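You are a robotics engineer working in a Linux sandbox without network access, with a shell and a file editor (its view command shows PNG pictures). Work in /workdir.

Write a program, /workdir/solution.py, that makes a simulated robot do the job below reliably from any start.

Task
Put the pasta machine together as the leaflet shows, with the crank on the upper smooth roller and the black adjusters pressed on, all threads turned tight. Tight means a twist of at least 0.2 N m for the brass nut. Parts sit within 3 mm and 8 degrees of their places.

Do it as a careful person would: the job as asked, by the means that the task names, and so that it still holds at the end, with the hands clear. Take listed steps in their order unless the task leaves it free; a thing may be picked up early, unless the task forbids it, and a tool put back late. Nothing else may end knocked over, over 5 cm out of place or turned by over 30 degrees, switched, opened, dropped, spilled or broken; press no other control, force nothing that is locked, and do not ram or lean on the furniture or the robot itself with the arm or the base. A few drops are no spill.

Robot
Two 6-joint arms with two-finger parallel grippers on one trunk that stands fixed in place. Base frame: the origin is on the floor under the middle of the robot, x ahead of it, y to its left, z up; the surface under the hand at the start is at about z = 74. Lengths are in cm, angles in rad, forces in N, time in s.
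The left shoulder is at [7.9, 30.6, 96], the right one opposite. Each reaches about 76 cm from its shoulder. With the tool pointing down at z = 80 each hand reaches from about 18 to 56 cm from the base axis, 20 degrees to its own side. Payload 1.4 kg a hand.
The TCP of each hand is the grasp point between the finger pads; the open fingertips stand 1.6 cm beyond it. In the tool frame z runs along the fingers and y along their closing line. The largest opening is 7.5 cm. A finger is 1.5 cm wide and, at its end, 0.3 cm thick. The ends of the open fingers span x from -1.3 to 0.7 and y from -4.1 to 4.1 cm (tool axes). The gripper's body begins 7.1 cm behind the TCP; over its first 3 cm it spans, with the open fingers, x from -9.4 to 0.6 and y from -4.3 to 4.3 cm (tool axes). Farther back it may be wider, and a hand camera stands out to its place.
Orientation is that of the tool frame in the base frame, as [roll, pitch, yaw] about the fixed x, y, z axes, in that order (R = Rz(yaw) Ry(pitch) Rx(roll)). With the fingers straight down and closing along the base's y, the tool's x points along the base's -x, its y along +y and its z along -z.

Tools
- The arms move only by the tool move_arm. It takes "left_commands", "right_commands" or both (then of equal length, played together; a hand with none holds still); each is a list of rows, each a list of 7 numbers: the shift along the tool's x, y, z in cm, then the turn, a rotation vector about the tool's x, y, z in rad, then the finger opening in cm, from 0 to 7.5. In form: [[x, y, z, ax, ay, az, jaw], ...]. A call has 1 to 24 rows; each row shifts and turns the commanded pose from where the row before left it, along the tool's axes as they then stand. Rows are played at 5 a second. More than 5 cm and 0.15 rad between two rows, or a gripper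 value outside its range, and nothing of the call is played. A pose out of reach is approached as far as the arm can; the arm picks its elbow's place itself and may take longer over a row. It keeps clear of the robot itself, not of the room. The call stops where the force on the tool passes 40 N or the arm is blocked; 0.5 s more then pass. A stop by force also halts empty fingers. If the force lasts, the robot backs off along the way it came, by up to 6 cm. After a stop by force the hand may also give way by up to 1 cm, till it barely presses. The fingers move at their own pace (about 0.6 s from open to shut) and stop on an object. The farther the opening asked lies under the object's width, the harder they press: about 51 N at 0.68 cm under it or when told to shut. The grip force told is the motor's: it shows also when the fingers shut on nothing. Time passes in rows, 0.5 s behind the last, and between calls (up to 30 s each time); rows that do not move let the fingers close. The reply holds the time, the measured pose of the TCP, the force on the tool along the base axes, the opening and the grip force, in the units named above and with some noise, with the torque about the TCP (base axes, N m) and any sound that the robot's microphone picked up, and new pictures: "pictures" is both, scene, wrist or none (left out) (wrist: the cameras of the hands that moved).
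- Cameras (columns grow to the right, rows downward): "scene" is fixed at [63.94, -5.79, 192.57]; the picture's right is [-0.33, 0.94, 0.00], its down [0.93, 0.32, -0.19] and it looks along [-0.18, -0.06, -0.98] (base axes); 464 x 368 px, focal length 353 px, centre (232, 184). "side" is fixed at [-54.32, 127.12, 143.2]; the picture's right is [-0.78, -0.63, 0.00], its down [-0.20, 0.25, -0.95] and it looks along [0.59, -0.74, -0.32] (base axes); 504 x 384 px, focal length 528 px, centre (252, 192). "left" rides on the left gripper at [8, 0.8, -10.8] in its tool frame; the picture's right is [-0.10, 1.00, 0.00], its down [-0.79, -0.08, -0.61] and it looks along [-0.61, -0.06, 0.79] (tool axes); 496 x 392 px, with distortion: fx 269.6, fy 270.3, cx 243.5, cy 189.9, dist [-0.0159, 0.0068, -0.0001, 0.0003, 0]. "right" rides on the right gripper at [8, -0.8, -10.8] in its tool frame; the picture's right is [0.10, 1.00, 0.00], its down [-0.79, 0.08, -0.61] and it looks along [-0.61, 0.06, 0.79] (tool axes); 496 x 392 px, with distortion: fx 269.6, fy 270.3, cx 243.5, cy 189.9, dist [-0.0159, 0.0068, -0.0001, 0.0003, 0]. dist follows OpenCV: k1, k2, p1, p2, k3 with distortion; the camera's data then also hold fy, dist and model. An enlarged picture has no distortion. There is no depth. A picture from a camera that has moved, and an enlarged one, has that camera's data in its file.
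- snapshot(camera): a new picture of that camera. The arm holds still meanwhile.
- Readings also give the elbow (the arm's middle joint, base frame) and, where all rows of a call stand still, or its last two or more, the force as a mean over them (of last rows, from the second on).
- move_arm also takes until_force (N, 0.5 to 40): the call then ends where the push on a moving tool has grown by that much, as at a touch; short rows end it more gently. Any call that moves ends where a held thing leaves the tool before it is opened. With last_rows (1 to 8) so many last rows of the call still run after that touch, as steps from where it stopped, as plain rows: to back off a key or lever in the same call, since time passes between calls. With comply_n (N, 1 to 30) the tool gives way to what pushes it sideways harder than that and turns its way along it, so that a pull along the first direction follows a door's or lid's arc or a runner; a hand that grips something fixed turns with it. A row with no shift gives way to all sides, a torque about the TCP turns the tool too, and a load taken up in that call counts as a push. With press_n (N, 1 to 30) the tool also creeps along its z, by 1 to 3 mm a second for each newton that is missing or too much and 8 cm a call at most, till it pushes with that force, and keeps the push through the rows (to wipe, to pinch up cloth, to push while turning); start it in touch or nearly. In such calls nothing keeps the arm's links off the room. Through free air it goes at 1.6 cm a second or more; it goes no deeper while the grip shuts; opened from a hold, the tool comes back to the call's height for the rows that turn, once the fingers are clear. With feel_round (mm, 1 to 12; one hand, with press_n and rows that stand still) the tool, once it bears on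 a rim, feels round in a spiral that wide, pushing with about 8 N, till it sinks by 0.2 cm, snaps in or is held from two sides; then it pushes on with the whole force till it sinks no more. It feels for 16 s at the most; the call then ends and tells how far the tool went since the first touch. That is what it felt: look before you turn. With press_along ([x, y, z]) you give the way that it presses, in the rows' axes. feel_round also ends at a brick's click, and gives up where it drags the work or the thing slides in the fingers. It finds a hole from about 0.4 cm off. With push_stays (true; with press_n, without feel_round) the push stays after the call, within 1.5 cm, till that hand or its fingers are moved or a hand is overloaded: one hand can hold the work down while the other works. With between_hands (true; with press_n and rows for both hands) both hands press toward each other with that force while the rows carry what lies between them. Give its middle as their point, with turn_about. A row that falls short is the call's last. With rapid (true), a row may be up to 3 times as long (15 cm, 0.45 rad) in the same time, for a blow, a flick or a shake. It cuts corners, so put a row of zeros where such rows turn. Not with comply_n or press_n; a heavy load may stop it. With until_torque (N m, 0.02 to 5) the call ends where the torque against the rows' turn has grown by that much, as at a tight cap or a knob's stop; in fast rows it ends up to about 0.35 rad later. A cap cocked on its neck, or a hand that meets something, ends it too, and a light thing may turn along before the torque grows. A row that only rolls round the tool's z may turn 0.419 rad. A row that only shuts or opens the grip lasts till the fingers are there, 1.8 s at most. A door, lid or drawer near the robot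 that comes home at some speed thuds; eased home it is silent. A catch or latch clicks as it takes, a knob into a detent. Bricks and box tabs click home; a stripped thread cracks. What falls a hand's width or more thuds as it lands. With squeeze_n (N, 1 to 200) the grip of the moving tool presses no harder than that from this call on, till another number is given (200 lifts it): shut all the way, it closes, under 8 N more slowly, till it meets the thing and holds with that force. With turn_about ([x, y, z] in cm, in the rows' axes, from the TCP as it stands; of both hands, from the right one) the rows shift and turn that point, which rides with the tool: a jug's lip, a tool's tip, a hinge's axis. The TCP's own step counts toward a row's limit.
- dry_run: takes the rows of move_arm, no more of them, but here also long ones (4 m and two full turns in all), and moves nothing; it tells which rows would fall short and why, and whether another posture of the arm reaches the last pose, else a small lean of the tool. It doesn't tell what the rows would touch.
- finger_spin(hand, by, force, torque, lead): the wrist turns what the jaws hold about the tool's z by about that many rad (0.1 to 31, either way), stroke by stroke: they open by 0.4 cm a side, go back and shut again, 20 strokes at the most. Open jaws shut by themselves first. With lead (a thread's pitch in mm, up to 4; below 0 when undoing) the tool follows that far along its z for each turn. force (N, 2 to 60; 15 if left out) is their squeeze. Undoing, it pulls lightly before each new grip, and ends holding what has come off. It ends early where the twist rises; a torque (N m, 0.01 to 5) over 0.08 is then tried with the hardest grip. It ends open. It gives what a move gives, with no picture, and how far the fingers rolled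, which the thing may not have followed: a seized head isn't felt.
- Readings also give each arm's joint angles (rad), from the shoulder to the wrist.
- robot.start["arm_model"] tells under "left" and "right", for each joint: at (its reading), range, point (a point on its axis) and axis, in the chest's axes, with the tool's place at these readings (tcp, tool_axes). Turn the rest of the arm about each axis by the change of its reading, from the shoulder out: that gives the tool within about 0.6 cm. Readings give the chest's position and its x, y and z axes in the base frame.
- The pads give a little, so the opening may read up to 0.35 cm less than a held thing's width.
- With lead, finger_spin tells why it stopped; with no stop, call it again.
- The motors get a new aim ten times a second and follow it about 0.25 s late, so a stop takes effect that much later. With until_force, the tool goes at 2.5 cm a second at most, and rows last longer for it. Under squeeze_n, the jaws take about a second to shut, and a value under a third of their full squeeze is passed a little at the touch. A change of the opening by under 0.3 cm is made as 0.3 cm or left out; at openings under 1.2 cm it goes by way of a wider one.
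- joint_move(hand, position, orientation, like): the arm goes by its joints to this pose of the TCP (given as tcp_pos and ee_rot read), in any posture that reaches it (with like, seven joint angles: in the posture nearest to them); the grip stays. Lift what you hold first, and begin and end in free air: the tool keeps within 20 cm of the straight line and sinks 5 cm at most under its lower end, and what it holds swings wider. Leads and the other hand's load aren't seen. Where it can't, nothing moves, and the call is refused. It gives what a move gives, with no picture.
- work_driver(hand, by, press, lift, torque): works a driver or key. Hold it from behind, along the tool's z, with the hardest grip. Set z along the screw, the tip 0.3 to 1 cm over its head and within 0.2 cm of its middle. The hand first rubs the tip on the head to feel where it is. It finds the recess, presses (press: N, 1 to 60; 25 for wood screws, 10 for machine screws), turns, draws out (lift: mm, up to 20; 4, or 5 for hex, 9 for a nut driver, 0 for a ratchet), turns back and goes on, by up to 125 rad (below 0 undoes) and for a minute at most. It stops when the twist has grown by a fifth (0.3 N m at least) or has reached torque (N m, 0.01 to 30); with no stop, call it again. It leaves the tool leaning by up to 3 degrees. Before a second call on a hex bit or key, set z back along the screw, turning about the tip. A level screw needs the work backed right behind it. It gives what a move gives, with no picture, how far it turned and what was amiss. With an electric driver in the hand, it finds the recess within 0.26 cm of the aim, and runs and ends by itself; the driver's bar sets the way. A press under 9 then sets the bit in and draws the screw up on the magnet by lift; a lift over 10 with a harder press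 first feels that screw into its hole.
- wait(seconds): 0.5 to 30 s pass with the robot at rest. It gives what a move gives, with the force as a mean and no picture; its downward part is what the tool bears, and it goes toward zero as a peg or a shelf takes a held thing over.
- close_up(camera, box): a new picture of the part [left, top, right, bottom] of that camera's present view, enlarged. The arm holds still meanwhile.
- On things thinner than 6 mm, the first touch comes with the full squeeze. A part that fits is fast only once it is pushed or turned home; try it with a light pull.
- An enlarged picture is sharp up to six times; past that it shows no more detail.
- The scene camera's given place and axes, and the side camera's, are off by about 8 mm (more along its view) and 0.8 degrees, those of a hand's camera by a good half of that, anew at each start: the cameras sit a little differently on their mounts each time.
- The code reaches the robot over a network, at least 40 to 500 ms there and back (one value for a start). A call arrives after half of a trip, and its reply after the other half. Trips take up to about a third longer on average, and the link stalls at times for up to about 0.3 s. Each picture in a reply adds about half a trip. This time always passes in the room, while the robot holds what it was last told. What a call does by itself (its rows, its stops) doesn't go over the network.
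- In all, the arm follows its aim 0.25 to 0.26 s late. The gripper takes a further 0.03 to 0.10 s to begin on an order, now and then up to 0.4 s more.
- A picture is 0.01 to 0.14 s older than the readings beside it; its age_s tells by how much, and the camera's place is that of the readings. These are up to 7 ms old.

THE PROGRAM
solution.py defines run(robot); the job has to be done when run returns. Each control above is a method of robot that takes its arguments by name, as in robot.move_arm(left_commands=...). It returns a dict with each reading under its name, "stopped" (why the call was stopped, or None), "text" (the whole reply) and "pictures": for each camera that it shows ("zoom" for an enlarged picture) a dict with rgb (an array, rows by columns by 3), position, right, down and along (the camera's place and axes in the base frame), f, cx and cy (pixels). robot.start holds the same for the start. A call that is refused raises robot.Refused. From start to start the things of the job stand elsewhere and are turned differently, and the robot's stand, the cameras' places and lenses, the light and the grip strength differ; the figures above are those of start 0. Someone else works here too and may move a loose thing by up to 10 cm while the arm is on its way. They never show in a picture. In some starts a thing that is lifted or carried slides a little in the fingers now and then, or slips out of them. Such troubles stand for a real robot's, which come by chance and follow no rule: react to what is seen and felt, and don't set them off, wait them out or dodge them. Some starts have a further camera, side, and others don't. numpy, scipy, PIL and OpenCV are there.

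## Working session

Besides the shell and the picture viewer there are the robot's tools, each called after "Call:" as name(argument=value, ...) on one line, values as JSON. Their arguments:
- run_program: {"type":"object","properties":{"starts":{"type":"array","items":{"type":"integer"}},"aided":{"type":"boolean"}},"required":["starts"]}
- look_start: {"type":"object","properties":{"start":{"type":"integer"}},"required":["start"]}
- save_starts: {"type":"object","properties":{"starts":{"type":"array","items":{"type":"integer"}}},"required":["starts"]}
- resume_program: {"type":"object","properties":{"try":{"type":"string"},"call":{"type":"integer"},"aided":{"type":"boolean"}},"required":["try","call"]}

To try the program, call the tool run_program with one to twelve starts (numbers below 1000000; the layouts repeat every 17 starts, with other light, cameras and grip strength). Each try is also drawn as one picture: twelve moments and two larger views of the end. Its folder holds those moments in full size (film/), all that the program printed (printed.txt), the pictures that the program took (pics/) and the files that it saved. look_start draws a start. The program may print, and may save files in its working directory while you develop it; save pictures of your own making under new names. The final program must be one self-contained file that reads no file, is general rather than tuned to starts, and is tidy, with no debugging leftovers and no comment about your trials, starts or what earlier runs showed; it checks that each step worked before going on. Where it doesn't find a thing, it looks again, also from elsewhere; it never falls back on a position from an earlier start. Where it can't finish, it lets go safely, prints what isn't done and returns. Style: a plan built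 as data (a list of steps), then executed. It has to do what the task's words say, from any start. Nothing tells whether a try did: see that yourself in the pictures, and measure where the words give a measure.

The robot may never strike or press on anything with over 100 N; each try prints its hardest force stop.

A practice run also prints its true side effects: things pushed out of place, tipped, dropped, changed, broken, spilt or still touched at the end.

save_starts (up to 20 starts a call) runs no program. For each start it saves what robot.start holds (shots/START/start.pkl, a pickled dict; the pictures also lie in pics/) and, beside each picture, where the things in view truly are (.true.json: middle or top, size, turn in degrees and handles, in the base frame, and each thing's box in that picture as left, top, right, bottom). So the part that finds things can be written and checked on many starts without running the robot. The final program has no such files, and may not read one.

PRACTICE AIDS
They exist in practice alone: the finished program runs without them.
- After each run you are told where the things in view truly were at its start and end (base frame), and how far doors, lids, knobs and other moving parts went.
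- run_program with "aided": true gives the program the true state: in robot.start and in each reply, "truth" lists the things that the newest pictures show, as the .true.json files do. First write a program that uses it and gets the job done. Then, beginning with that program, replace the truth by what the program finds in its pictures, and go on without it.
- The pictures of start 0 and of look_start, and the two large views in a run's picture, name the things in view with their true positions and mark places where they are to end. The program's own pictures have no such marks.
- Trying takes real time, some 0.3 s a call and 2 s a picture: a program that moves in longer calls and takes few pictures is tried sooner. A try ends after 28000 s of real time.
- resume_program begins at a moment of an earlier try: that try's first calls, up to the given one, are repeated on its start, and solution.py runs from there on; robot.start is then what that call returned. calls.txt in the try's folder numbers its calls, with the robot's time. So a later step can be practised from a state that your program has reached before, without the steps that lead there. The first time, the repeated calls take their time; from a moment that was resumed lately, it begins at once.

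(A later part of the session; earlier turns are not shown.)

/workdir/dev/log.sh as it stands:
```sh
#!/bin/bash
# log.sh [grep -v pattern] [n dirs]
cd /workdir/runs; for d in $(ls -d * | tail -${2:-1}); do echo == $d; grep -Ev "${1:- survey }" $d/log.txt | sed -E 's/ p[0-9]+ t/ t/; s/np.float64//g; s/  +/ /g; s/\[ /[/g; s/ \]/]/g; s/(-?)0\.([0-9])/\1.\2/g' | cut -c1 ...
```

```bash
/workdir/dev/log.sh
```

```text
== 019_start20
c0 t0 ===== the side frame at the guard end
c3 t219 thing side frame score .75 [.39 .03 -.09] turn .9 [6.17 -19.27 79.73]
c3 t219 pick right side frame off .39 .9 room 2.69 margin 1.21
c8 t227 held side frame support .92 seen 138 [.14 .04 -.01] [.31 1.01 -.02] width 1.38
c10 t231 sight right support .05 seen 2 strain .0 [-0. 0. -0.] [-0. 0. 0.]
c10 t231 held side frame support .89 seen 144 [-.01 0. .01] [.03 .11 -0.] width 1.38
c13 t236 lower 1.5 [0. 0. 0.] -> [.03 .11 1.52] [.25 .13 -.23] [-.3, .0, -1.3]
c14 t238 lower 6.5 [.03 .11 0.] -> [-.06 .18 6.54] [.31 .09 .07] [-.3, -.2, -1.5]
c15 t240 lower 2.5 [-.01 .15 0.] -> [-.1 .21 2.62] [.35 .34 -.04] [-.3, 1.5, -2.2]
c16 t242 lower 1.1 [-.06 .18 0.] -> [-.08 .2 1.22] [.28 .26 -.06] [.5, -.2, -1.4]
c17 t244 lower -.9 [-.07 .19 0.] -> [-.18 .26 -.08] [.47 .42 .04] [-2.5, -.5, 4.6]
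c18 t246 lower -1.3 [-.18 .26 0.] -> [-.16 .28 -.12] [.46 .31 .05] [-7.0, -5.3, 6.3]
c22 t250 inspect side frame support .91 seen 196 [.08 .24 0.] [-.27 -.11 -.11] sd [.15 .04 .06]
c22 t250 CHECKPOINT the side frame at the guard end real 78 cpu 1
c22 t250 ===== the side frame at the crank end
c24 t254 thing side frame score .82 [.29 .07 -.2] turn 1.1 [59.86 -26.27 79.57]
c24 t254 pick right side frame off .35 1.1 room 2.95 margin .89
c30 t263 held side frame support .84 seen 206 [.05 .04 -.07] [.25 .35 0.] width 1.38
c32 t266 sight right support .70 seen 223 strain .3 [-.01 -.02 -.02] [-.05 .04 -.04]
c32 t266 held side frame support .85 seen 206 [-.01 .01 .01] [-.01 -.08 -.03] width 1.38
c35 t271 lower 1.5 [0. 0. 0.] -> [.11 .25 1.88] [.52 .08 -.28] [-.5, -.4, -1.7]
c36 t273 lower 6.9 [.11 .25 0.] -> [.03 .33 7.04] [.23 .39 -.08] [.5, .4, -2.3]
c37 t275 lower 3.0 [.07 .29 0.] -> [-.01 .28 3.21] [.09 .21 -.03] [.1, .1, -2.4]
c38 t277 lower 1.1 [.03 .28 0.] -> [.02 .31 1.25] [.07 .1 -.1] [-.3, -.3, -1.4]
c39 t279 lower -.9 [.03 .3 0.] -> [-0. .25 -.2] [-.13 -.05 -.03] [-2.8, .1, 3.6]
c40 t281 lower -1.3 [-0. .25 0.] -> [-.05 .25 -.23] [-.05 -.05 .07] [-3.9, -.8, 11.1]
c44 t286 inspect side frame support .81 seen 251 [-.02 .22 -.2] [-.17 -.03 -.37] sd [.19 .05 .09]
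c44 t286 CHECKPOINT the side frame at the crank end real 119 cpu 2
c44 t286 ===== the lower smooth roller
c47 t294 thing smooth roller score .89 [-.48 1.09 .1] turn .1 [42.4 39.5 76.08]
c47 t294 pick left smooth roller off 1.20 .1 room .45 margin .23
c52 t301 held smooth roller support .72 seen 120 [-.07 -.05 -.11] [.3 -2.11 -.01] width 2.55
c54 t307 sight left support .81 seen 369 strain 1.1 [.01 .04 -.02] [.03 -.01 -.14]
c54 t307 held smooth roller support .75 seen 127 [-.03 -.02 -.09] [.07 2.22 -.1] width 2.55
c56 t311 lower 4.8 [0. 0. 0.] -> [-.15 -.04 4.81] [0. .08 -.14] [-.9, .1, -2.9]
c57 t313 lower 1.8 [-.15 -.04 0.] -> [-.12 .01 1.96] [.21 .06 -.17] [1.1, -.6, -1.5]
c58 t315 lower .0 [-.15 -.04 0.] -> [-.06 .01 .22] [.4 -.3 -.02] [.5, .3, -1.3]
c59 t317 lower -1.3 [-.06 .01 0.] -> [-.06 -0. -.41] [.35 -.41 -.1] [-2.5, 1.8, 7.4]
c63 t321 inspect smooth roller support .60 seen 100 [0. .07 -.08] [0. .12 -.19] sd [.04 .3 .2]
c63 t321 CHECKPOINT the lower smooth roller real 156 cpu 4
c63 t321 ===== the lower ribbed roller
c65 t327 thing ribbed roller score .64 [-.26 .24 .23] turn .3 [36. 38.75 76.42]
c65 t327 pick left ribbed roller off .42 .3 room .83 margin .31
c70 t334 held ribbed roller support .86 seen 122 [-.19 -.03 -0.] [.15 .24 -.04] width 2.55
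c72 t340 sight left support .78 seen 318 strain .8 [-.03 -.01 -.03] [.04 .06 -.05]
c72 t340 held ribbed roller support .88 seen 122 [-.02 -0. -.01] [.03 -.01 .06] width 2.55
c75 t345 lower 4.8 [0. 0. 0.] -> [-.16 -.01 4.8] [-.05 -.03 .15] [.1, -.1, -.8]
c76 t347 lower 1.8 [-.16 -.01 0.] -> [-.09 -.06 1.8] [.14 -.18 .08] [.9, -.1, -1.8]
c77 t348 lower .0 [-.16 -.01 0.] -> [-.09 -.07 -.02] [.2 -.2 -0.] [-.5, .6, -1.1]
c78 t350 lower -1.3 [-.09 -.07 0.] -> [.01 0. -.07] [.51 -.39 -.02] [-3.9, 2.1, 1.9]
c82 t354 inspect ribbed roller support .93 seen 112 [-.03 .07 -.12] [0. -.19 .16] sd [.05 .29 .14]
c82 t354 CHECKPOINT the lower ribbed roller real 196 cpu 6
c82 t354 ===== the upper smooth roller
c85 t363 thing smooth roller score .79 [.01 .43 -1.06] turn .7 [61.9 47.89 75.07]
c85 t363 pick left smooth roller off 1.13 .7 room -.33 margin .51
c87 t365 thing smooth roller score .71 [.38 .31 .01] turn .4 [62.27 48.2 75.08]
c87 t365 pick left smooth roller off .49 .4 room .40 margin .79
c93 t374 held smooth roller support .93 seen 88 [-.04 -.07 -.05] [.6 .7 -.33] width 2.52
c96 t382 held smooth roller support .96 seen 87 [0. 0. 0.] [-.04 -.1 -.01] width 2.52
c98 t386 put smooth roller [-.25 .03 -.39]
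c103 t392 thing smooth roller score .69 [-1.96 2.07 -1.12] turn .2 [56.79 18.6 74.29]
c103 t392 pick left smooth roller off 3.06 .2 room -.77 margin .64
c103 t392 Traceback (most recent call last):
 File "solution.py", line 2356, in run
 try: main(Counted(robot))
 ~~~~^^^^^^^^^^^^^^^^
 File "solution.py", line 2374, in main
 trace('=====',seat.name); install(world,seat); checkpoint(world,seat.name)
 ~~~~~~~^^^^^^^^^^^^
 File "solution.py", line 2180, in install
 arm, T = fetch(world, seat)
 ~~~~~^^^^^^^^^^^^^
 File "solution.py", line 2070, in fetch
 raise Trouble(f"no hand can get at a {seat.kind.name}")
<run_path>.Trouble: no hand can get at a smooth roller

c103 t392 END real 233 cpu 10
```

```bash
cd /workdir; ls; ls src dev; wc -l src/*; cat src/a_geom.py src/b_kin.py src/c_shape.py
```

```text
dev
pics
runs
shots
solution.py
src
start0
dev:
build.py
data
lib.py
log.sh
mont.py
rig.py
t_plan.py
t_show.py
t_survey.py
trace.py

src:
a_geom.py
b_kin.py
c_shape.py
d_parts.py
e_view.py
f_find.py
g_kinds.py
h_calib.py
i_arm.py
j_world.py
k_motion.py
l_plan.py
m_handle.py
m_seat.py
n_job.py
    85 src/a_geom.py
    86 src/b_kin.py
   177 src/c_shape.py
   114 src/d_parts.py
   263 src/e_view.py
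   166 src/f_find.py
    80 src/g_kinds.py
   104 src/h_calib.py
   248 src/i_arm.py
   277 src/j_world.py
   173 src/k_motion.py
   155 src/l_plan.py
    86 src/m_handle.py
   153 src/m_seat.py
   130 src/n_job.py
  2297 total
"""Assembles the pasta machine with two arms, guided by the scene camera and the hand cameras."""
import copy
import itertools
import math
import time

import cv2
import numpy as np
from scipy import ndimage
from scipy.spatial.transform import Rotation


class Trouble(Exception):
    """A step did not work out."""


# ---------------------------------------------------------------- poses (4x4 matrices, cm)

HANDS = ("left", "right")
EX, EY, EZ = np.eye(3)
DEG = math.pi / 180


def unit(v):
    v = np.asarray(v, float)
    return v / (np.linalg.norm(v, axis=-1, keepdims=True) + 1e-12)


def rot(vector):
    return cv2.Rodrigues(np.array(vector, float))[0]


def rotvec(R):
    return Rotation.from_matrix(R[:3, :3]).as_rotvec()


def pose(p=(0, 0, 0), R=None):
    T = np.eye(4)
    T[:3, 3] = p
    if R is not None:
        T[:3, :3] = R
    return T


def turn(axis, angle):
    return pose(R=rot(np.asarray(axis, float) * angle))


def shift(x=0.0, y=0.0, z=0.0):
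    return pose((x, y, z))


def inv(T):
    return pose(-T[:3, :3].T @ T[:3, 3], T[:3, :3].T)


def apply(T, points):
    return np.asarray(points, float) @ T[:3, :3].T + T[:3, 3]


def moved(T, by):
    return pose(T[:3, 3] + by, T[:3, :3])


def gap(A, B):
    """Distance and angle between two poses."""
    cos = (np.trace(A[:3, :3].T @ B[:3, :3]) - 1) / 2
    return float(np.linalg.norm(A[:3, 3] - B[:3, 3])), math.acos(min(1.0, max(-1.0, cos)))


def between(A, B, s):
    return pose(A[:3, 3] + s * (B[:3, 3] - A[:3, 3]), A[:3, :3] @ rot(s * rotvec(A[:3, :3].T @ B[:3, :3])))


def heading(T, axis=0):
    return math.atan2(T[1, axis], T[0, axis])


def wrap(angle):
    return (angle + math.pi) % (2 * math.pi) - math.pi


def tool_pose(p, yaw=0.0, pitch=0.0, roll=0.0):
    """Fingers down, camera on the near side; pitch tips the fingers forward, roll tips them sideways."""
    return pose(p, rot(EZ * yaw) @ rot(EX * roll) @ rot(-EY * pitch) @ np.diag([-1.0, 1.0, -1.0]))
# ---------------------------------------------------------------- arm kinematics

class Kinematics:
    """Closed-form model of one arm: swivel, shoulder, elbow, wrist pitch, wrist roll, tool spin."""

    UPPER, FORE, FORE_BEND = 26.4, math.hypot(24.5, 6.0), math.atan2(24.5, 6.0)
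    OUTSET, NECK, REACH, CRANK = 2.0, 7.4, 16.63, 4.4
    HOME = np.diag([-1.0, 1.0, -1.0])

    def __init__(self, start, hand):
        model = start["arm_model"][hand]
        chest = np.array(start["chest position"], float)
        self.root = np.array([model["point"][0][0], model["point"][0][1], model["point"][1][2]]) + chest
        self.side = -1.0 if hand == "left" else 1.0
        self.limits = np.array([model["range"][i] for i in (0, 1, 3, 4, 5, 6)])

    def solve(self, T):
        """Joint angles (n, 6), the margin to the nearest limit in rad, and elbow and wrist points."""
        T = np.asarray(T).reshape(-1, 4, 4)
        R = T[:, :3, :3]
        centre = T[:, :3, 3] - self.REACH * R[:, :, 2] - self.CRANK * R[:, :, 0] - self.root
        swivel = np.arctan2(centre[:, 1], centre[:, 0])
        c, s = np.cos(swivel)[:, None], np.sin(swivel)[:, None]
        B = R @ self.HOME
        M0, M1, M2 = c * B[:, 0] + s * B[:, 1], c * B[:, 1] - s * B[:, 0], B[:, 2]
        pitch = np.arctan2(M0[:, 2], M2[:, 2])
        roll = -np.arcsin(np.clip(M1[:, 2], -1, 1))
        spin = np.arctan2(M1[:, 0], M1[:, 1])
        r = np.hypot(centre[:, 0], centre[:, 1]) - self.OUTSET + self.NECK * np.sin(pitch)
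        z = centre[:, 2] + self.NECK * np.cos(pitch)
        span = np.hypot(r, z)
        cos = (span ** 2 - self.UPPER ** 2 - self.FORE ** 2) / (2 * self.UPPER * self.FORE)
        bend = np.arccos(np.clip(cos, -1, 1))
        shoulder = np.arctan2(r, z) - np.arctan2(self.FORE * np.sin(bend), self.UPPER + self.FORE * np.cos(bend))
        elbow = bend - self.FORE_BEND + math.pi / 2
        q = np.stack([self.side * swivel, shoulder, elbow, pitch - shoulder - elbow + math.pi,
                      math.pi / 2 - self.side * roll, -self.side * spin], 1)
        margin = np.minimum(q - self.limits[:, 0], self.limits[:, 1] - q).min(1)
        margin = np.minimum(margin, np.where(cos < 1, bend - 0.25, -0.25 - (span - self.UPPER - self.FORE) / 10))
        out = np.concatenate([c, s, 0 * c], 1)
        joint = lambda radius, height: self.root + (radius[:, None] + self.OUTSET) * out + height[:, None] * EZ
        points = np.stack([joint(self.UPPER * np.sin(shoulder), self.UPPER * np.cos(shoulder)), joint(r, z),
                           centre + self.root], 1)
        return q, margin, points

    def margin(self, T):
        return self.solve(T)[1]

    def chain(self, q):
        """The tool's pose, and a point on each joint's axis and the axis."""
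        pitch = q[1] + q[2] + q[3] - math.pi
        fore = q[1] + q[2] - math.pi / 2 + self.FORE_BEND
        swivel = rot(EZ * self.side * q[0])
        out, across = swivel[:, 0], swivel[:, 1]
        shoulder = self.root + self.OUTSET * out
        elbow = shoulder + self.UPPER * (math.sin(q[1]) * out + math.cos(q[1]) * EZ)
        wrist = elbow + self.FORE * (math.sin(fore) * out + math.cos(fore) * EZ)
        neck = swivel @ rot(EY * pitch)
        centre = wrist - self.NECK * neck[:, 2]
        R = neck @ rot(EX * self.side * (math.pi / 2 - q[4])) @ rot(-EZ * self.side * q[5]) @ self.HOME
        axes = np.array([self.side * EZ, across, across, across, -self.side * neck[:, 0], self.side * R[:, 2]])
        T = pose(centre + self.REACH * R[:, 2] + self.CRANK * R[:, 0], R)
        return T, np.array([self.root, shoulder, elbow, wrist, centre, centre]), axes

    def forward(self, q):
        return self.chain(q)[0]

    def jacobian(self, q, point):
        """Shift of a point that rides on the tool, and the turn, per rad of each joint (6 x 6)."""
        _, origins, axes = self.chain(q)
        return np.vstack([np.cross(axes, point - origins).T, axes.T])

    def holding_torque(self, q):
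        """What the motors give to carry the arm's own weight, in N m."""
        T, origins, axes = self.chain(q)
        masses = ((1, 1.2, (origins[1] + origins[2]) / 2), (2, 0.85, (origins[2] + origins[3]) / 2), (3, 0.45, origins[3]),
                  (4, 0.4, origins[4]), (5, 0.7, apply(T, (-self.CRANK, 0, -10))))
        return sum((np.arange(6) <= link) * np.cross(axes, at - origins)[:, 2] * mass * 0.0981 for link, mass, at in masses)


def read_pose(reply, hand):
    return pose(reply[hand + "_tcp_pos"], Rotation.from_euler("xyz", reply[hand + "_ee_rot"]).as_matrix())


def read_joints(reply, hand):
    return np.array(reply[hand + "_joint angles"], float)[[0, 1, 3, 4, 5, 6]]
# ---------------------------------------------------------------- shapes: solids and the edges a camera sees

TABLE, STEEL, WHITE, BLACK, BRASS, RED, WOOD = range(7)
AXIS_FRAME = [np.roll(np.eye(3), -(k + 1), axis=1) for k in range(3)]


class Shape:
    """A rigid body as boxes and cylinders (for hiding and clearance) and sampled edges (for matching)."""

    def __init__(self, spacing=0.2):
        self.spacing = spacing
        self.solid_list, self.edge_list, self.cones, self.spot_list = [], [], [], []

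    def tint(self, paint, x=0.0, y=0.0, z=0.0):
        """A grid of points at which pictures show this paint."""
        grid = np.stack(np.meshgrid(x, y, z, paint), -1).reshape(-1, 4)
        self.spot_list.append(grid.astype(float))
        return self

    def block(self, x, y, z):
        low, high = np.array([x, y, z], float).T
        self.solid_list.append((pose((low + high) / 2), np.abs(high - low) / 2, False))
        return self

    def line(self, a, b, n1, n2, count=None, soft=False):
        """An edge between faces with these normals; a soft (rounded) one shows only against the background."""
        a, b = np.array(a, float), np.array(b, float)
        count = count or max(1, round(np.linalg.norm(b - a) / self.spacing))
        s = (np.arange(count)[:, None] + 0.5) / count
        rest = np.tile(np.concatenate([unit(b - a), unit(n1), unit(n2), [soft]]), (count, 1))
        self.edge_list.append(np.hstack([a + s * (b - a), rest]))
        return self

    def prism(self, axis, outline, low, high, caps=(True, True), sides=True, soft=False):
        """Edges of a counter-clockwise outline drawn out along an axis."""
        F = AXIS_FRAME[axis]
        points = np.array(outline, float)
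        after = np.roll(points, -1, 0)
        normals = [F @ (d[1], -d[0], 0) for d in unit(after - points)]
        for i, (a, b) in enumerate(zip(points, after)):
            for level, sign, shown in zip((low, high), (-1, 1), caps):
                if shown:
                    self.line(F @ (*a, level), F @ (*b, level), normals[i], sign * F[:, 2], soft=soft)
            if sides:
                self.line(F @ (*a, low), F @ (*a, high), normals[i - 1], normals[i], soft=soft)
        return self

    def box(self, x, y, z, **which):
        self.prism(2, [(x[0], y[0]), (x[1], y[0]), (x[1], y[1]), (x[0], y[1])], *z, **which)
        return self.block(x, y, z)

    def circle(self, axis, centre, level, radius, n1=(0, 1), n2=(1, 0), soft=False):
        """A rim; the normals of its two faces are given as (radial, axial)."""
        F = AXIS_FRAME[axis]
        count = max(14, round(6 * radius / self.spacing))
        a = np.arange(count) * 2 * math.pi / count
        radial = np.outer(np.cos(a), F[:, 0]) + np.outer(np.sin(a), F[:, 1])
        faces = [unit(n[0] * radial + n[1] * F[:, 2]) for n in (n1, n2)]
        self.edge_list.append(np.hstack([F @ (*centre, level) + radius * radial, np.cross(F[:, 2], radial), *faces,
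                                         np.full((count, 1), soft)]))
        return self

    def rod(self, axis, centre, low, high, radius, rims=(True, True), outline=True, bevel=0.0):
        F = AXIS_FRAME[axis]
        self.solid_list.append((pose(F @ (*centre, (low + high) / 2), F), np.array([radius, radius, (high - low) / 2]), True))
        if outline:
            self.cones.append((F @ (*centre, low + bevel), F @ (*centre, high - bevel), radius))
        for level, sign, shown in zip((low, high), (-1, 1), rims):
            if shown and bevel:
                self.circle(axis, centre, level, radius - bevel, (0, sign), (1, sign))
                self.circle(axis, centre, level - sign * bevel, radius, (1, sign), (1, 0))
            elif shown:
                self.circle(axis, centre, level, radius, (0, sign))
        return self

    def hole(self, axis, centre, level, radius, sign=1):
        return self.circle(axis, centre, level, radius, (0, sign), (0, sign))

    def finish(self):
        self.edges = np.vstack(self.edge_list) if self.edge_list else np.zeros((0, 13))
        spots = np.vstack(self.spot_list or [np.zeros((0, 4))])
        self.spots, self.paints = spots[:, :3], spots[:, 3].astype(int)
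        self.frames = np.array([s[0] for s in self.solid_list])
        self.halves = np.array([s[1] for s in self.solid_list])
        self.round = np.array([s[2] for s in self.solid_list])
        ring = np.arange(12) * math.pi / 6
        corners = np.array([(x, y, z) for x in (-1, 1) for y in (-1, 1) for z in (-1, 1)])
        barrel = np.array([(math.cos(a), math.sin(a), z) for a in ring for z in (-1, 1)])
        self.hulls = [apply(T, (barrel if is_round else corners) * half) for T, half, is_round in self.solid_list]
        self.corners = np.vstack(self.hulls)
        self.centre = (self.corners.min(0) + self.corners.max(0)) / 2
        self.radius = float(np.linalg.norm(self.corners - self.centre, axis=1).max())
        self.outline = self.surface(1.5)
        return self

    def surface(self, spacing):
        """Points over the solids, close enough together for clearance checks."""
        points = []
        for T, half, is_round in self.solid_list:
            grid = np.stack(np.meshgrid(*(np.linspace(-1, 1, 1 + min(20, math.ceil(2 * h / spacing))) for h in half)), -1).reshape(-1, 3)
            grid = grid[np.abs(grid).max(1) == 1]
            if is_round:
                grid[:, :2] /= np.maximum(1, np.hypot(grid[:, :1], grid[:, 1:2]))
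            points.append(apply(T, grid * half))
        points = np.vstack(points)
        return points[np.unique(np.round(points / (0.6 * spacing)), axis=0, return_index=True)[1]]

    def contour(self, eye):
        """Points and directions of the edges that face an eye at this place (in the shape's own frame)."""
        sight = unit(eye - self.edges[:, :3])
        facing = np.stack([(sight * self.edges[:, k:k + 3]).sum(1) for k in (6, 9)])
        found = [self.edges[(facing.max(0) > 0.08) & ((facing.min(0) < 0.05) | (self.edges[:, 12] == 0)), :6]]
        for a, b, radius in self.cones:
            along = unit(b - a)
            across = eye - a - along * ((eye - a) @ along)
            far = np.linalg.norm(across)
            if far > 1.5 * radius:
                count = max(2, round(np.linalg.norm(b - a) / self.spacing))
                axis = a + (np.arange(count)[:, None] + 0.5) / count * (b - a)
                cos = radius / far
                for sign in (-1, 1):
                    offset = radius * (cos * across + sign * math.sqrt(1 - cos * cos) * np.cross(along, across)) / far
                    found.append(np.hstack([axis + offset, np.tile(along, (count, 1))]))
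        return np.vstack(found)


class Solids:
    """The solids of several placed shapes, for line-of-sight and distance questions."""

    def __init__(self, placed):
        placed = list(placed)
        self.frames = np.concatenate([T @ shape.frames for shape, T in placed] or [np.zeros((0, 4, 4))])
        self.halves = np.concatenate([shape.halves for shape, _ in placed] or [np.zeros((0, 3))])
        self.round = np.concatenate([shape.round for shape, _ in placed] or [np.zeros(0, bool)])
        self.size = np.linalg.norm(self.halves, axis=1)

    def hidden(self, eye, points, slack=0.12):
        """Which of the points lie behind a solid as seen from the eye."""
        rays = points - eye
        length = np.linalg.norm(rays, axis=1)
        rays = rays / length[:, None]
        offset = self.frames[:, :3, 3] - eye
        depth = offset @ rays.T
        near = (offset ** 2).sum(1)[:, None] - depth ** 2 < self.size[:, None] ** 2
        solid, ray = np.nonzero(near & (depth - self.size[:, None] < length))
        R = self.frames[solid, :3, :3]
        o, d = np.einsum("nij,ni->nj", R, -offset[solid]), np.einsum("nij,ni->nj", R, rays[ray])
        half = np.maximum(self.halves[solid] - 0.03, 0.01)
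        d[np.abs(d) < 1e-9] = 1e-9
        t1, t2 = (-half - o) / d, (half - o) / d
        enter, leave = np.minimum(t1, t2).max(1), np.maximum(t1, t2).min(1)
        a, b = (d[:, :2] ** 2).sum(1), (o[:, :2] * d[:, :2]).sum(1)
        root = b * b - a * ((o[:, :2] ** 2).sum(1) - half[:, 0] ** 2)
        is_round, spread = self.round[solid], np.sqrt(np.maximum(root, 0))
        enter = np.where(is_round, np.maximum(enter, (-b - spread) / a), enter)
        leave = np.where(is_round, np.minimum(leave, (-b + spread) / a), leave)
        out = np.zeros(len(points), bool)
        out[ray[(enter < leave) & (leave > 0) & (enter < length[ray] - slack)]] = True
        return out

    def distance(self, points, within=4.0):
        """Signed distance from each point to the nearest solid, capped at `within`."""
        out = np.full(len(points), float(within))
        if not len(points):
            return out
        low, high = points.min(0) - within, points.max(0) + within
        extent = np.einsum("nij,nj->ni", np.abs(self.frames[:, :3, :3]), self.halves)
        first, last = self.frames[:, :3, 3] - extent, self.frames[:, :3, 3] + extent
        for k in np.flatnonzero((first < high).all(1) & (last > low).all(1)):
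            q = np.abs((points - self.frames[k, :3, 3]) @ self.frames[k, :3, :3])
            if self.round[k]:
                q = np.stack([np.hypot(q[:, 0], q[:, 1]), q[:, 2]], 1) - self.halves[k, 1:]
            else:
                q = q - self.halves[k]
            outside = np.maximum(q, 0)
            out = np.minimum(out, np.sqrt(np.einsum("ij,ij->i", outside, outside)) + np.minimum(q.max(1), 0))
        return out
```

```bash
cd /workdir; cat src/d_parts.py src/e_view.py
```

```text
# ---------------------------------------------------------------- the parts of the kit

def base_shape(plate=1.2, ease=0.08, rod=8.3, rod_r=0.39, rod_top=13.2, gauge=1.03, ridge=1.82, half=0.24, length=6.0,
               outer=-13.2, end_y=6.16, end_a=-13.46, end_b=-9.76, label_x=4.5, label_a=-7.14, label_b=-5.34):
    """Origin on the table midway between the rods; x toward the crank, y toward the smooth rollers."""
    s = Shape(0.3).box((-14 + ease, 10.4 - ease), (-7.5 + ease, 7.5 - ease), (ease, plate - ease), sides=False, soft=True)
    s.prism(2, [(-label_x, label_a), (label_x, label_a), (label_x, label_b), (-label_x, label_b)], plate, plate, (False, True), False)
    rails = [((outer - half, outer + half), (-length, length))]
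    for side in (-1, 1):
        s.rod(2, (side * rod, 0), plate, rod_top, rod_r, (False, False)).hole(2, (side * rod, 0), rod_top, rod_r - 0.08)
        rails.append(((end_a, end_b), (side * end_y - half, side * end_y + half)))
        rails += [((side * rod + off - half, side * rod + off + half), (-length, length)) for off in (-gauge, gauge)]
    for x, y in rails:
        s.box(x, y, (plate, ridge), caps=(False, True), sides=False)
    return s.tint(STEEL, (-11.5, -6, -2, 2, 6), (-4, 0, 6.5), plate).finish()


def frame_shape(thick=0.7, wide=6.6, tall=9.6, slot=3.5, gapw=0.65, floor=3.7, pin=5.7, pin_r=0.3, pin_top=10.2, bore=0.44):
    """Origin at the middle of the lower edge; x across the plate."""
    outline = [(-wide, 0), (wide, 0), (wide, tall)]
    for y in (slot, -slot):
        outline += [(y + gapw, tall), (y + gapw, floor), (y - gapw, floor), (y - gapw, tall)]
    s = Shape(0.2).prism(0, outline + [(-wide, tall)], -thick, thick).hole(2, (0, 0), tall, bore)
    s.block((-thick, thick), (-wide, wide), (0, floor)).block((-thick, thick), (gapw - slot, slot - gapw), (0, tall))
    for side in (-1, 1):
        s.block((-thick, thick), (side * (slot + gapw), side * wide), (0, tall))
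        s.rod(2, (0, side * pin), tall, pin_top, pin_r, (False, True))
    return s.tint(RED, 0, (-5, -1.8, 1.8, 5), (3, 6, 9)).finish()


def roller_shape(ribbed, body=7.5, radius=1.3, bevel=0.3, axle=0.6, tip=11.2, gear_a=-10.1, gear_b=-9.25, gear_r=1.3):
    """Origin at the middle of the drum; x toward the plain end."""
    s = Shape(0.2).rod(0, (0, 0), -body, body, radius, (False, False), bevel=bevel)
    s.rod(0, (0, 0), body, tip, axle, (False, True)).rod(0, (0, 0), gear_b, -body, axle, (False, False))
    s.rod(0, (0, 0), gear_a, gear_b, gear_r, (False, False), False)
    for level, size, sign in ((-body, radius - bevel, -1), (body, radius - bevel, 1), (gear_a, gear_r - 0.1, -1), (gear_b, gear_r - 0.1, 1)):
        s.circle(0, (0, 0), level, size, (0, sign), (1, 0.5 * sign), soft=True)
    s.tint(BRASS if ribbed else STEEL, (-6, -3.6, -1.2, 1.2, 3.6, 6), (-0.4, 0.4)).tint(STEEL, (-8.3, 8.5, 10))
    return s.tint(BLACK, -9.7, (-0.7, 0, 0.7), (-0.5, 0.5)).finish()


def block_shape(long=1.2, inner=0.75, waist=0.6, wide=0.95, tall=2.0, under=1.0, foot=0.75):
    """Origin under the middle; x across the frame that it straddles."""
    half = [(long, -wide), (long, wide), (inner, wide), (inner, waist)]
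    half += [(-x, y) for x, y in half[:1:-1]]
    outline = half + [(-x, -y) for x, y in half]
    s = Shape(0.08).prism(2, outline, under, tall, (False, True), False)
    s.box((-foot, foot), (-waist, waist), (0, under), caps=(True, False)).block((-long, long), (-waist, waist), (under, tall))
    for side in (-1, 1):
        x = sorted((side * inner, side * long))
        s.box(x, (-wide, wide), (under, tall), caps=(False, False))
        s.line((side * long, -wide, under), (side * long, wide, under), side * EX, -EZ)
    return s.tint(WHITE, (-0.8, 0, 0.8), (-0.3, 0.3), 1.5).finish()


def bar_shape(wide=0.8, long=6.6, thick=1.2, pin=3.5, pin_r=0.3, pin_top=2.2, bore=0.44, eye=5.7, eye_r=0.34):
    """Origin under the middle hole; the adjuster's pin stands toward +y."""
    s = Shape(0.12).box((-wide, wide), (-long, long), (0, thick)).rod(2, (0, pin), thick, pin_top, pin_r, (False, True))
    for y, radius in ((-eye, eye_r), (0, bore), (eye, eye_r)):
        s.hole(2, (0, y), thick, radius).hole(2, (0, y), 0, radius, -1)
    return s.tint(STEEL, (-0.3, 0.3), (-4.6, -3, -1.3, 1.3, 2.5, 4.6), 0.9).finish()


def nut_shape(neck=0.8, neck_r=0.8, radius=1.22, tall=1.9, bore=0.42):
    s = Shape(0.08).rod(2, (0, 0), 0, neck, neck_r, (True, False)).rod(2, (0, 0), neck, tall, radius)
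    return s.hole(2, (0, 0), tall, bore).hole(2, (0, 0), 0, bore, -1).tint(BRASS, (-0.6, 0.6), (-0.6, 0.6), 1.5).finish()


def guard_shape(deep=1.6, wide=5.8, tall=9.0, wall=0.3, grip_a=-1.32, grip_b=-0.38, grip_y=2.5, top=10.8):
    """Origin under the middle; open toward +x."""
    s = Shape(0.2).prism(2, [(-deep, -wide), (deep, -wide), (deep, wide), (-deep, wide)], 0, tall, (False, True))
    s.line((-deep, -wide, 0), (-deep, wide, 0), -EX, -EX)
    s.block((-deep, wall - deep), (-wide, wide), (0, tall)).block((-deep, deep), (-wide, wide), (tall - wall, tall))
    for side in (-1, 1):
        s.block((-deep, deep), (side * (wide - wall), side * wide), (0, tall))
        s.line((-deep, side * wide, 0), (deep, side * wide, 0), side * EY, side * EY)
    return s.box((grip_a, grip_b), (-grip_y, grip_y), (tall, top)).tint(RED, -1.4, (-5, 0, 5), (2, 5)).tint(RED, (-1, 1), (-5, 0, 5), 8.8).finish()


def adjuster_shape(stem=2.0, stem_r=0.75, radius=1.15, tall=3.4):
    """Origin at the mouth of the socket; z toward the knob."""
    s = Shape(0.08).rod(2, (0, 0), 0, stem, stem_r, (True, False)).rod(2, (0, 0), stem, tall, radius)
    return s.tint(BLACK, 0, 0, (0.4, 1.2)).tint(BLACK, (-0.5, 0.5), (-0.5, 0.5), 2.8).finish()


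def crank_shape(hub=3.2, hub_r=0.95, bore=0.65, seam=2.1, arm=2.7, arm_w=0.6, throw=5.5, over=6.25, grip_r=1.0, end=8.0):
    """Origin at the mouth of the socket; x along the axle, the arm toward -z."""
    s = Shape(0.12).rod(0, (0, 0), 0, hub, hub_r).hole(0, (0, 0), 0, bore, -1).circle(0, (0, 0), seam, hub_r, (1, 0))
    s.box((arm, hub), (-arm_w, arm_w), (-over, -0.8))
    s.tint(STEEL, (0.6, 1.6, 2.6)).tint(STEEL, 2.95, 0, (-2, -4)).tint(WOOD, (4, 5.5, 7), 0, -throw)
    return s.rod(0, (0, -throw), hub, end, grip_r, bevel=0.2).finish()


def roller_rack_shape(inner=7.7, outer=9.05, long=11.25, floor=0.6, wall=2.0, lug=3.0):
    s = Shape(0.3).block((-inner, inner), (-long, long), (0, floor))
    for side in (-1, 1):
        x = sorted((side * inner, side * outer))
        s.box(x, (-long, long), (0, wall), sides=False, soft=True).line((-inner, side * long, floor), (inner, side * long, floor), EZ, side * EY)
        for y in (-9.75, -3.25, 3.25, 9.75):
            s.block(x, (y - 1.4, y - 0.65), (wall, lug)).block(x, (y + 0.65, y + 1.4), (wall, lug))
    return s.tint(WOOD, (-8.4, -4, 4, 8.4), (-6.5, 0, 6.5), 1).finish()


def frame_rack_shape(wide=6.5, long=6.25, floor=0.8, rib=1.6):
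    s = Shape(0.3).box((-wide, wide), (-long, long), (0, floor), sides=False, soft=True)
    for x in (-4.55, -2.45, 2.45, 4.55):
        s.block((x - 0.25, x + 0.25), (-long, long), (floor, rib))
    return s.tint(WOOD, (-5.7, -1, 1, 5.7), (-5, 0, 5), floor).finish()


def bar_rack_shape(wide=5.0, inner=3.6, outer=4.8, tall=1.2, web=0.8, web_top=0.6):
    s = Shape(0.2).box((-web, web), (-inner, inner), (0, web_top), caps=(False, True), sides=False)
    s.box((-wide, wide), (-outer, -inner), (0, tall)).box((-wide, wide), (inner, outer), (0, tall))
    return s.tint(WOOD, (-4, -2, 0, 2, 4), (-4.2, 4.2), 1).tint(WOOD, 0, (-2, 0, 2), 0.5).finish()
# ---------------------------------------------------------------- pictures and edge matching

def camera_pose(picture):
    axes = np.array([picture["right"], picture["down"], picture["along"]], float).T
    return pose(picture["position"], Rotation.from_matrix(axes).as_matrix())


def nudge(T, step, centre=None):
    """The pose turned by step[3:] about a centre and shifted by step[:3], both along the outer axes."""
    centre = T[:3, 3] if centre is None else centre
    R = rot(step[3:])
    return pose(centre + R @ (T[:3, 3] - centre) + step[:3], R @ T[:3, :3])


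def offset_of(T, reference, centre=None):
    """The step that nudges the reference into T."""
    centre = reference[:3, 3] if centre is None else centre
    return np.concatenate([apply(T @ inv(reference), centre) - centre, rotvec(T[:3, :3] @ reference[:3, :3].T)])


class View:
    """One picture as a pinhole image, with the camera's pose as it is believed to be."""

    BINS = 12

    def __init__(self, picture, T=None):
        self.rgb = np.ascontiguousarray(picture["rgb"][:, :, :3])
        self.f = np.array([picture["f"], picture.get("fy", picture["f"])], float)
        self.c = np.array([picture["cx"], picture["cy"]], float) - 0.5
        if np.any(picture.get("dist", 0)):
            K = np.array([[self.f[0], 0, self.c[0]], [0, self.f[1], self.c[1]], [0, 0, 1]])
            self.rgb = cv2.undistort(self.rgb, K, np.array(picture["dist"], float))
        self.size = np.array(self.rgb.shape[1::-1])
        self.stated = camera_pose(picture)
        self.T = self.stated if T is None else T
        self.maps, self.paints = {}, None

    @property
    def tones(self):
        if "tones" not in self.maps:
            r, g, b = cv2.split(np.log(cv2.GaussianBlur(self.rgb.astype(np.float32), (0, 0), 0.8) + 14))
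            self.maps["tones"] = cv2.merge([(r + g + b) / 3, 1.3 * (r - g), 0.7 * ((r + g) / 2 - b)])
        return self.maps["tones"]

    def crop(self, point, radius, most=math.inf):
        """The part of the picture round a point, shrunk to at most `most` pixels per cm."""
        scale, middle = self.scale(point), self.project(point)
        low = np.clip(np.round(middle - radius * scale), 0, self.size - 16).astype(int)
        high = np.clip(np.round(middle + radius * scale), low + 16, self.size).astype(int)
        part = copy.copy(self)
        part.size = np.maximum(np.round((high - low) * min(1.0, most / scale)), 8).astype(int)
        factor = part.size / (high - low)
        cut = lambda image: cv2.resize(image[low[1]:high[1], low[0]:high[0]], tuple(part.size), interpolation=cv2.INTER_AREA)
        part.rgb, part.maps = cut(self.rgb), {}
        part.paints = None if self.paints is None else np.array([cut(layer) for layer in self.paints])
        part.f, part.c = self.f * factor, (self.c - low + 0.5) * factor - 0.5
        return part

    def project(self, points):
        local = (np.asarray(points, float) - self.T[:3, 3]) @ self.T[:3, :3]
        return local[..., :2] / np.maximum(local[..., 2:], 0.5) * self.f + self.c

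    def inside(self, pixels, border=3):
        return ((pixels > border) & (pixels < self.size - 1 - border)).all(-1)

    def rays(self, pixels):
        flat = (np.asarray(pixels, float) - self.c) / self.f
        return np.concatenate([flat, np.ones_like(flat[..., :1])], -1) @ self.T[:3, :3].T

    def on_level(self, pixels, z):
        rays = self.rays(pixels)
        return self.T[:3, 3] + rays * ((z - self.T[2, 3]) / rays[..., 2:])

    def scale(self, point):
        """Pixels per cm at a point."""
        return self.f[0] / max(1.0, (point - self.T[:3, 3]) @ self.T[:3, 2])

    def mask(self, placed):
        out = np.zeros(self.size[::-1], np.uint8)
        for shape, T in placed:
            for hull in shape.hulls:
                pixels = np.clip(self.project(apply(T, hull)), -2000, 2000)
                cv2.fillConvexPoly(out, cv2.convexHull(np.round(pixels * 8).astype(np.int32)), 1, cv2.LINE_8, 3)
        return out > 0

    def visible(self, shape, T, blockers, most=700):
        """Edge points of a shape (own frame) that this picture should show."""
        edges = shape.contour(apply(inv(T), self.T[:3, 3]))
        points = apply(T, edges[:, :3])
        pixels = self.project(points)
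        run = np.linalg.norm(self.project(points + 0.1 * edges[:, 3:] @ T[:3, :3].T) - pixels, axis=1) * 10
        keep = self.inside(pixels) & ((points - self.T[:3, 3]) @ self.T[:3, 2] > 2)
        share = np.minimum(1, run * shape.spacing / 3.0) * keep
        share *= min(1.0, 1.6 * most / max(share.sum(), 1))
        keep = np.diff(np.floor(np.cumsum(share)), prepend=0) > 0
        edges, points = edges[keep], points[keep]
        return edges[~blockers.hidden(self.T[:3, 3], points)]

    def normals(self, points, directions):
        pixels = self.project(points)
        along = unit(self.project(points + 0.02 * directions) - pixels)
        return pixels, along[:, ::-1] * (-1, 1)

    def edge_profile(self, pixels, normals, reach):
        """Edge strength across each point at whole-pixel steps from -reach to reach."""
        steps = np.arange(-reach - 1, reach + 2)
        along = normals[:, ::-1] * (1, -1)
        line = pixels[:, None] + steps[None, :, None] * normals[:, None]
        side = [cv2.remap(self.tones, (line + k * along[:, None]).astype(np.float32), None, cv2.INTER_LINEAR,
                          borderMode=cv2.BORDER_REPLICATE) for k in (-1.5, 0, 1.5)]
        mean = sum(side) / 3
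        across = np.linalg.norm(mean[:, 2:] - mean[:, :-2], axis=2) / 2
        lengthwise = np.linalg.norm(side[2] - side[0], axis=2)[:, 1:-1] / 3
        return np.maximum(across - 0.8 * lengthwise, 0)

    def match(self, pixels, normals, reach):
        """For each point the offset to the likeliest edge across it, and how clear that edge is (0..1)."""
        strength = self.edge_profile(pixels, normals, reach + 1)
        before, here, after = strength[:, :-2], strength[:, 1:-1], strength[:, 2:]
        place = np.arange(-reach, reach + 1) + np.clip(0.5 * (before - after) / np.minimum(before - 2 * here + after, -1e-6), -0.5, 0.5)
        clear = np.maximum(here - 0.008, 0) * (here >= before) * (here > after)
        clear = clear / (clear + 0.035)
        best = np.argmax(clear * np.exp(-1.5 * (place / reach) ** 2), 1)
        rows = np.arange(len(pixels))
        return place[rows, best], clear[rows, best]

    def response(self, blur):
        """Per edge direction, how near each pixel is to a clear edge of that direction."""
        if "raw" not in self.maps:
            gx, gy = (cv2.Sobel(self.tones, cv2.CV_32F, *d, ksize=3) / 8 for d in ((1, 0), (0, 1)))
            xx, yy, xy = (gx * gx).sum(2), (gy * gy).sum(2), (gx * gy).sum(2)
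            angle = 0.5 * np.arctan2(2 * xy, xx - yy)
            size = np.sqrt(np.hypot(xx - yy, 2 * xy))
            size = np.maximum(size - 0.008, 0) * (size > 0.6 * cv2.dilate(size, np.ones((3, 3))))
            size = size / (size + 0.035)
            self.maps["raw"] = [(size * np.maximum(np.cos(2 * (angle - k * math.pi / self.BINS)), 0) ** 3).astype(np.float32)
                                for k in range(self.BINS)]
        if blur not in self.maps:
            disc = cv2.getStructuringElement(cv2.MORPH_ELLIPSE, (2 * blur - 1, 2 * blur - 1))
            self.maps[blur] = np.stack([cv2.GaussianBlur(cv2.dilate(m, disc), (0, 0), 0.5 * blur) for m in self.maps["raw"]])
        return self.maps[blur]

    def slide(self, pixels, normals, reach, blur):
        """Mean edge response of a point set for every shift within reach: the shifts and their scores."""
        maps = self.response(blur)
        steps = np.arange(-(reach // blur), reach // blur + 1) * blur
        bins = np.round(np.arctan2(normals[:, 1], normals[:, 0]) * self.BINS / math.pi).astype(int) % self.BINS
        x, y = (np.clip(np.round(pixels[:, k]).astype(int)[:, None] + steps, 0, self.size[k] - 1) for k in (0, 1))
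        score = maps[bins[:, None, None], y[:, :, None], x[:, None, :]].mean(0)
        return np.stack(np.meshgrid(steps, steps), -1).reshape(-1, 2), score.ravel()


class Unknown:
    """A pose to be estimated: its prior mean and information about a centre, and the present estimate."""

    def __init__(self, T, cov, centre=None):
        self.prior, self.T = T, T
        self.centre = T[:3, 3].copy() if centre is None else np.array(centre, float)
        self.cov = np.array(cov, float)
        self.info = np.linalg.inv(self.cov)

    @property
    def offset(self):
        return offset_of(self.T, self.prior, self.centre)

    @property
    def pivot(self):
        return apply(self.T @ inv(self.prior), self.centre)


def spread(shifts, turns, R=None):
    """Covariance from standard deviations in cm and degrees along the axes R."""
    cov = np.diag(np.concatenate([np.broadcast_to(shifts, 3), np.broadcast_to(turns, 3) * DEG]) ** 2)
    if R is None:
        return cov
    axes = np.kron(np.eye(2), R[:3, :3])
    return axes @ cov @ axes.T


class Body:
    """A shape in a fit. Its pose is an Unknown (or fixed), possibly given relative to a carrier Unknown."""

    def __init__(self, shape, where, carrier=None, matched=True):
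        self.shape, self.where, self.carrier, self.matched = shape, where, carrier, matched
        self.support, self.seen = 0.0, 0

    @property
    def T(self):
        own = self.where.T if isinstance(self.where, Unknown) else self.where
        return own if self.carrier is None else self.carrier.T @ own


def edge_rows(view, camera, body, edges, reach, columns):
    """Residuals (pixels), clearness and Jacobian of one body's edge points in one view."""
    T = body.T
    points = apply(T, edges[:, :3])
    pixels, normals = view.normals(points, edges[:, 3:] @ T[:3, :3].T)
    residual, clear = view.match(pixels, normals, reach)
    local = (points - view.T[:3, 3]) @ view.T[:3, :3]
    g = normals * view.f / local[:, 2:]
    g = np.hstack([g, -(g * local[:, :2]).sum(1, keepdims=True) / local[:, 2:]]) @ view.T[:3, :3].T
    J = np.zeros((len(points), 6 * len(columns)))

    def add(unknown, gradient, at):
        if unknown in columns:
            k = 6 * columns.index(unknown)
            J[:, k:k + 6] += np.hstack([gradient, np.cross(at - unknown.pivot, gradient)])

    add(camera, -g, points)
    add(body.carrier, g, points)
    outer = np.eye(4) if body.carrier is None else body.carrier.T
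    if isinstance(body.where, Unknown):
        add(body.where, g @ outer[:3, :3], apply(inv(outer), points))
    return residual, clear * view.inside(pixels, 1), J


def fit(views, bodies, reaches=(8, 5, 3, 3, 2)):
    """Moves the unknown poses till the bodies' edges lie on the pictures' edges.

    views holds (view, camera): camera is the Unknown that carries the view, or None for a known one."""
    columns = []
    for unknown in [c for _, c in views] + [b.where for b in bodies] + [b.carrier for b in bodies]:
        if isinstance(unknown, Unknown) and unknown not in columns:
            columns.append(unknown)
    mounts = [None if camera is None else inv(camera.T) @ view.T for view, camera in views]
    prior = np.zeros((6 * len(columns),) * 2)
    for k, unknown in enumerate(columns):
        prior[6 * k:6 * k + 6, 6 * k:6 * k + 6] = unknown.info
    H, pairs = prior, []
    for turn_number, reach in enumerate(reaches):
        if turn_number % 2 == 0:
            blockers = Solids((b.shape, b.T) for b in bodies)
            pairs = [(v, c, b, v.visible(b.shape, b.T, blockers)) for v, c in views for b in bodies if b.matched]
            pairs = [p for p in pairs if len(p[3])]
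        if not pairs:
            break
        rows = [edge_rows(v, c, b, e, reach, columns) for v, c, b, e in pairs]
        residual, clear, J = (np.concatenate(part) for part in zip(*rows))
        noise = np.concatenate([np.full(len(e), 1.5 + 0.06 * v.scale(apply(b.T, b.shape.centre))) for v, _, b, e in pairs])
        offsets = np.concatenate([unknown.offset for unknown in columns])
        step = np.zeros(len(offsets))
        for width in (1.0, 0.6, 0.4):
            weight = clear / (1 + ((residual - J @ step) / max(0.8, width * reach * 0.6)) ** 2) ** 2 / noise ** 2
            H = prior + J.T @ (J * weight[:, None])
            step = np.linalg.solve(H, J.T @ (weight * residual) - prior @ offsets)
        for k, unknown in enumerate(columns):
            unknown.T = nudge(unknown.T, step[6 * k:6 * k + 6], unknown.pivot)
        for (view, camera), mount in zip(views, mounts):
            if camera is not None:
                view.T = camera.T @ mount
    cov = np.linalg.inv(H)
    for k, unknown in enumerate(columns):
        unknown.cov = cov[6 * k:6 * k + 6, 6 * k:6 * k + 6]
    for body in bodies:
        agree = []
        for view, camera, b, edges in pairs:
            if b is body:
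                width = 1.0 + 0.025 * view.scale(apply(b.T, b.shape.centre))
                residual, clear, _ = edge_rows(view, camera, b, edges, math.ceil(1.5 * width), [])
                agree.append(np.minimum(1, 2 * clear) * np.exp(-0.5 * (residual / width) ** 2))
        body.seen = sum(map(len, agree))
        body.support = float(np.concatenate(agree).mean()) if agree else 0.0
    return columns, cov
```

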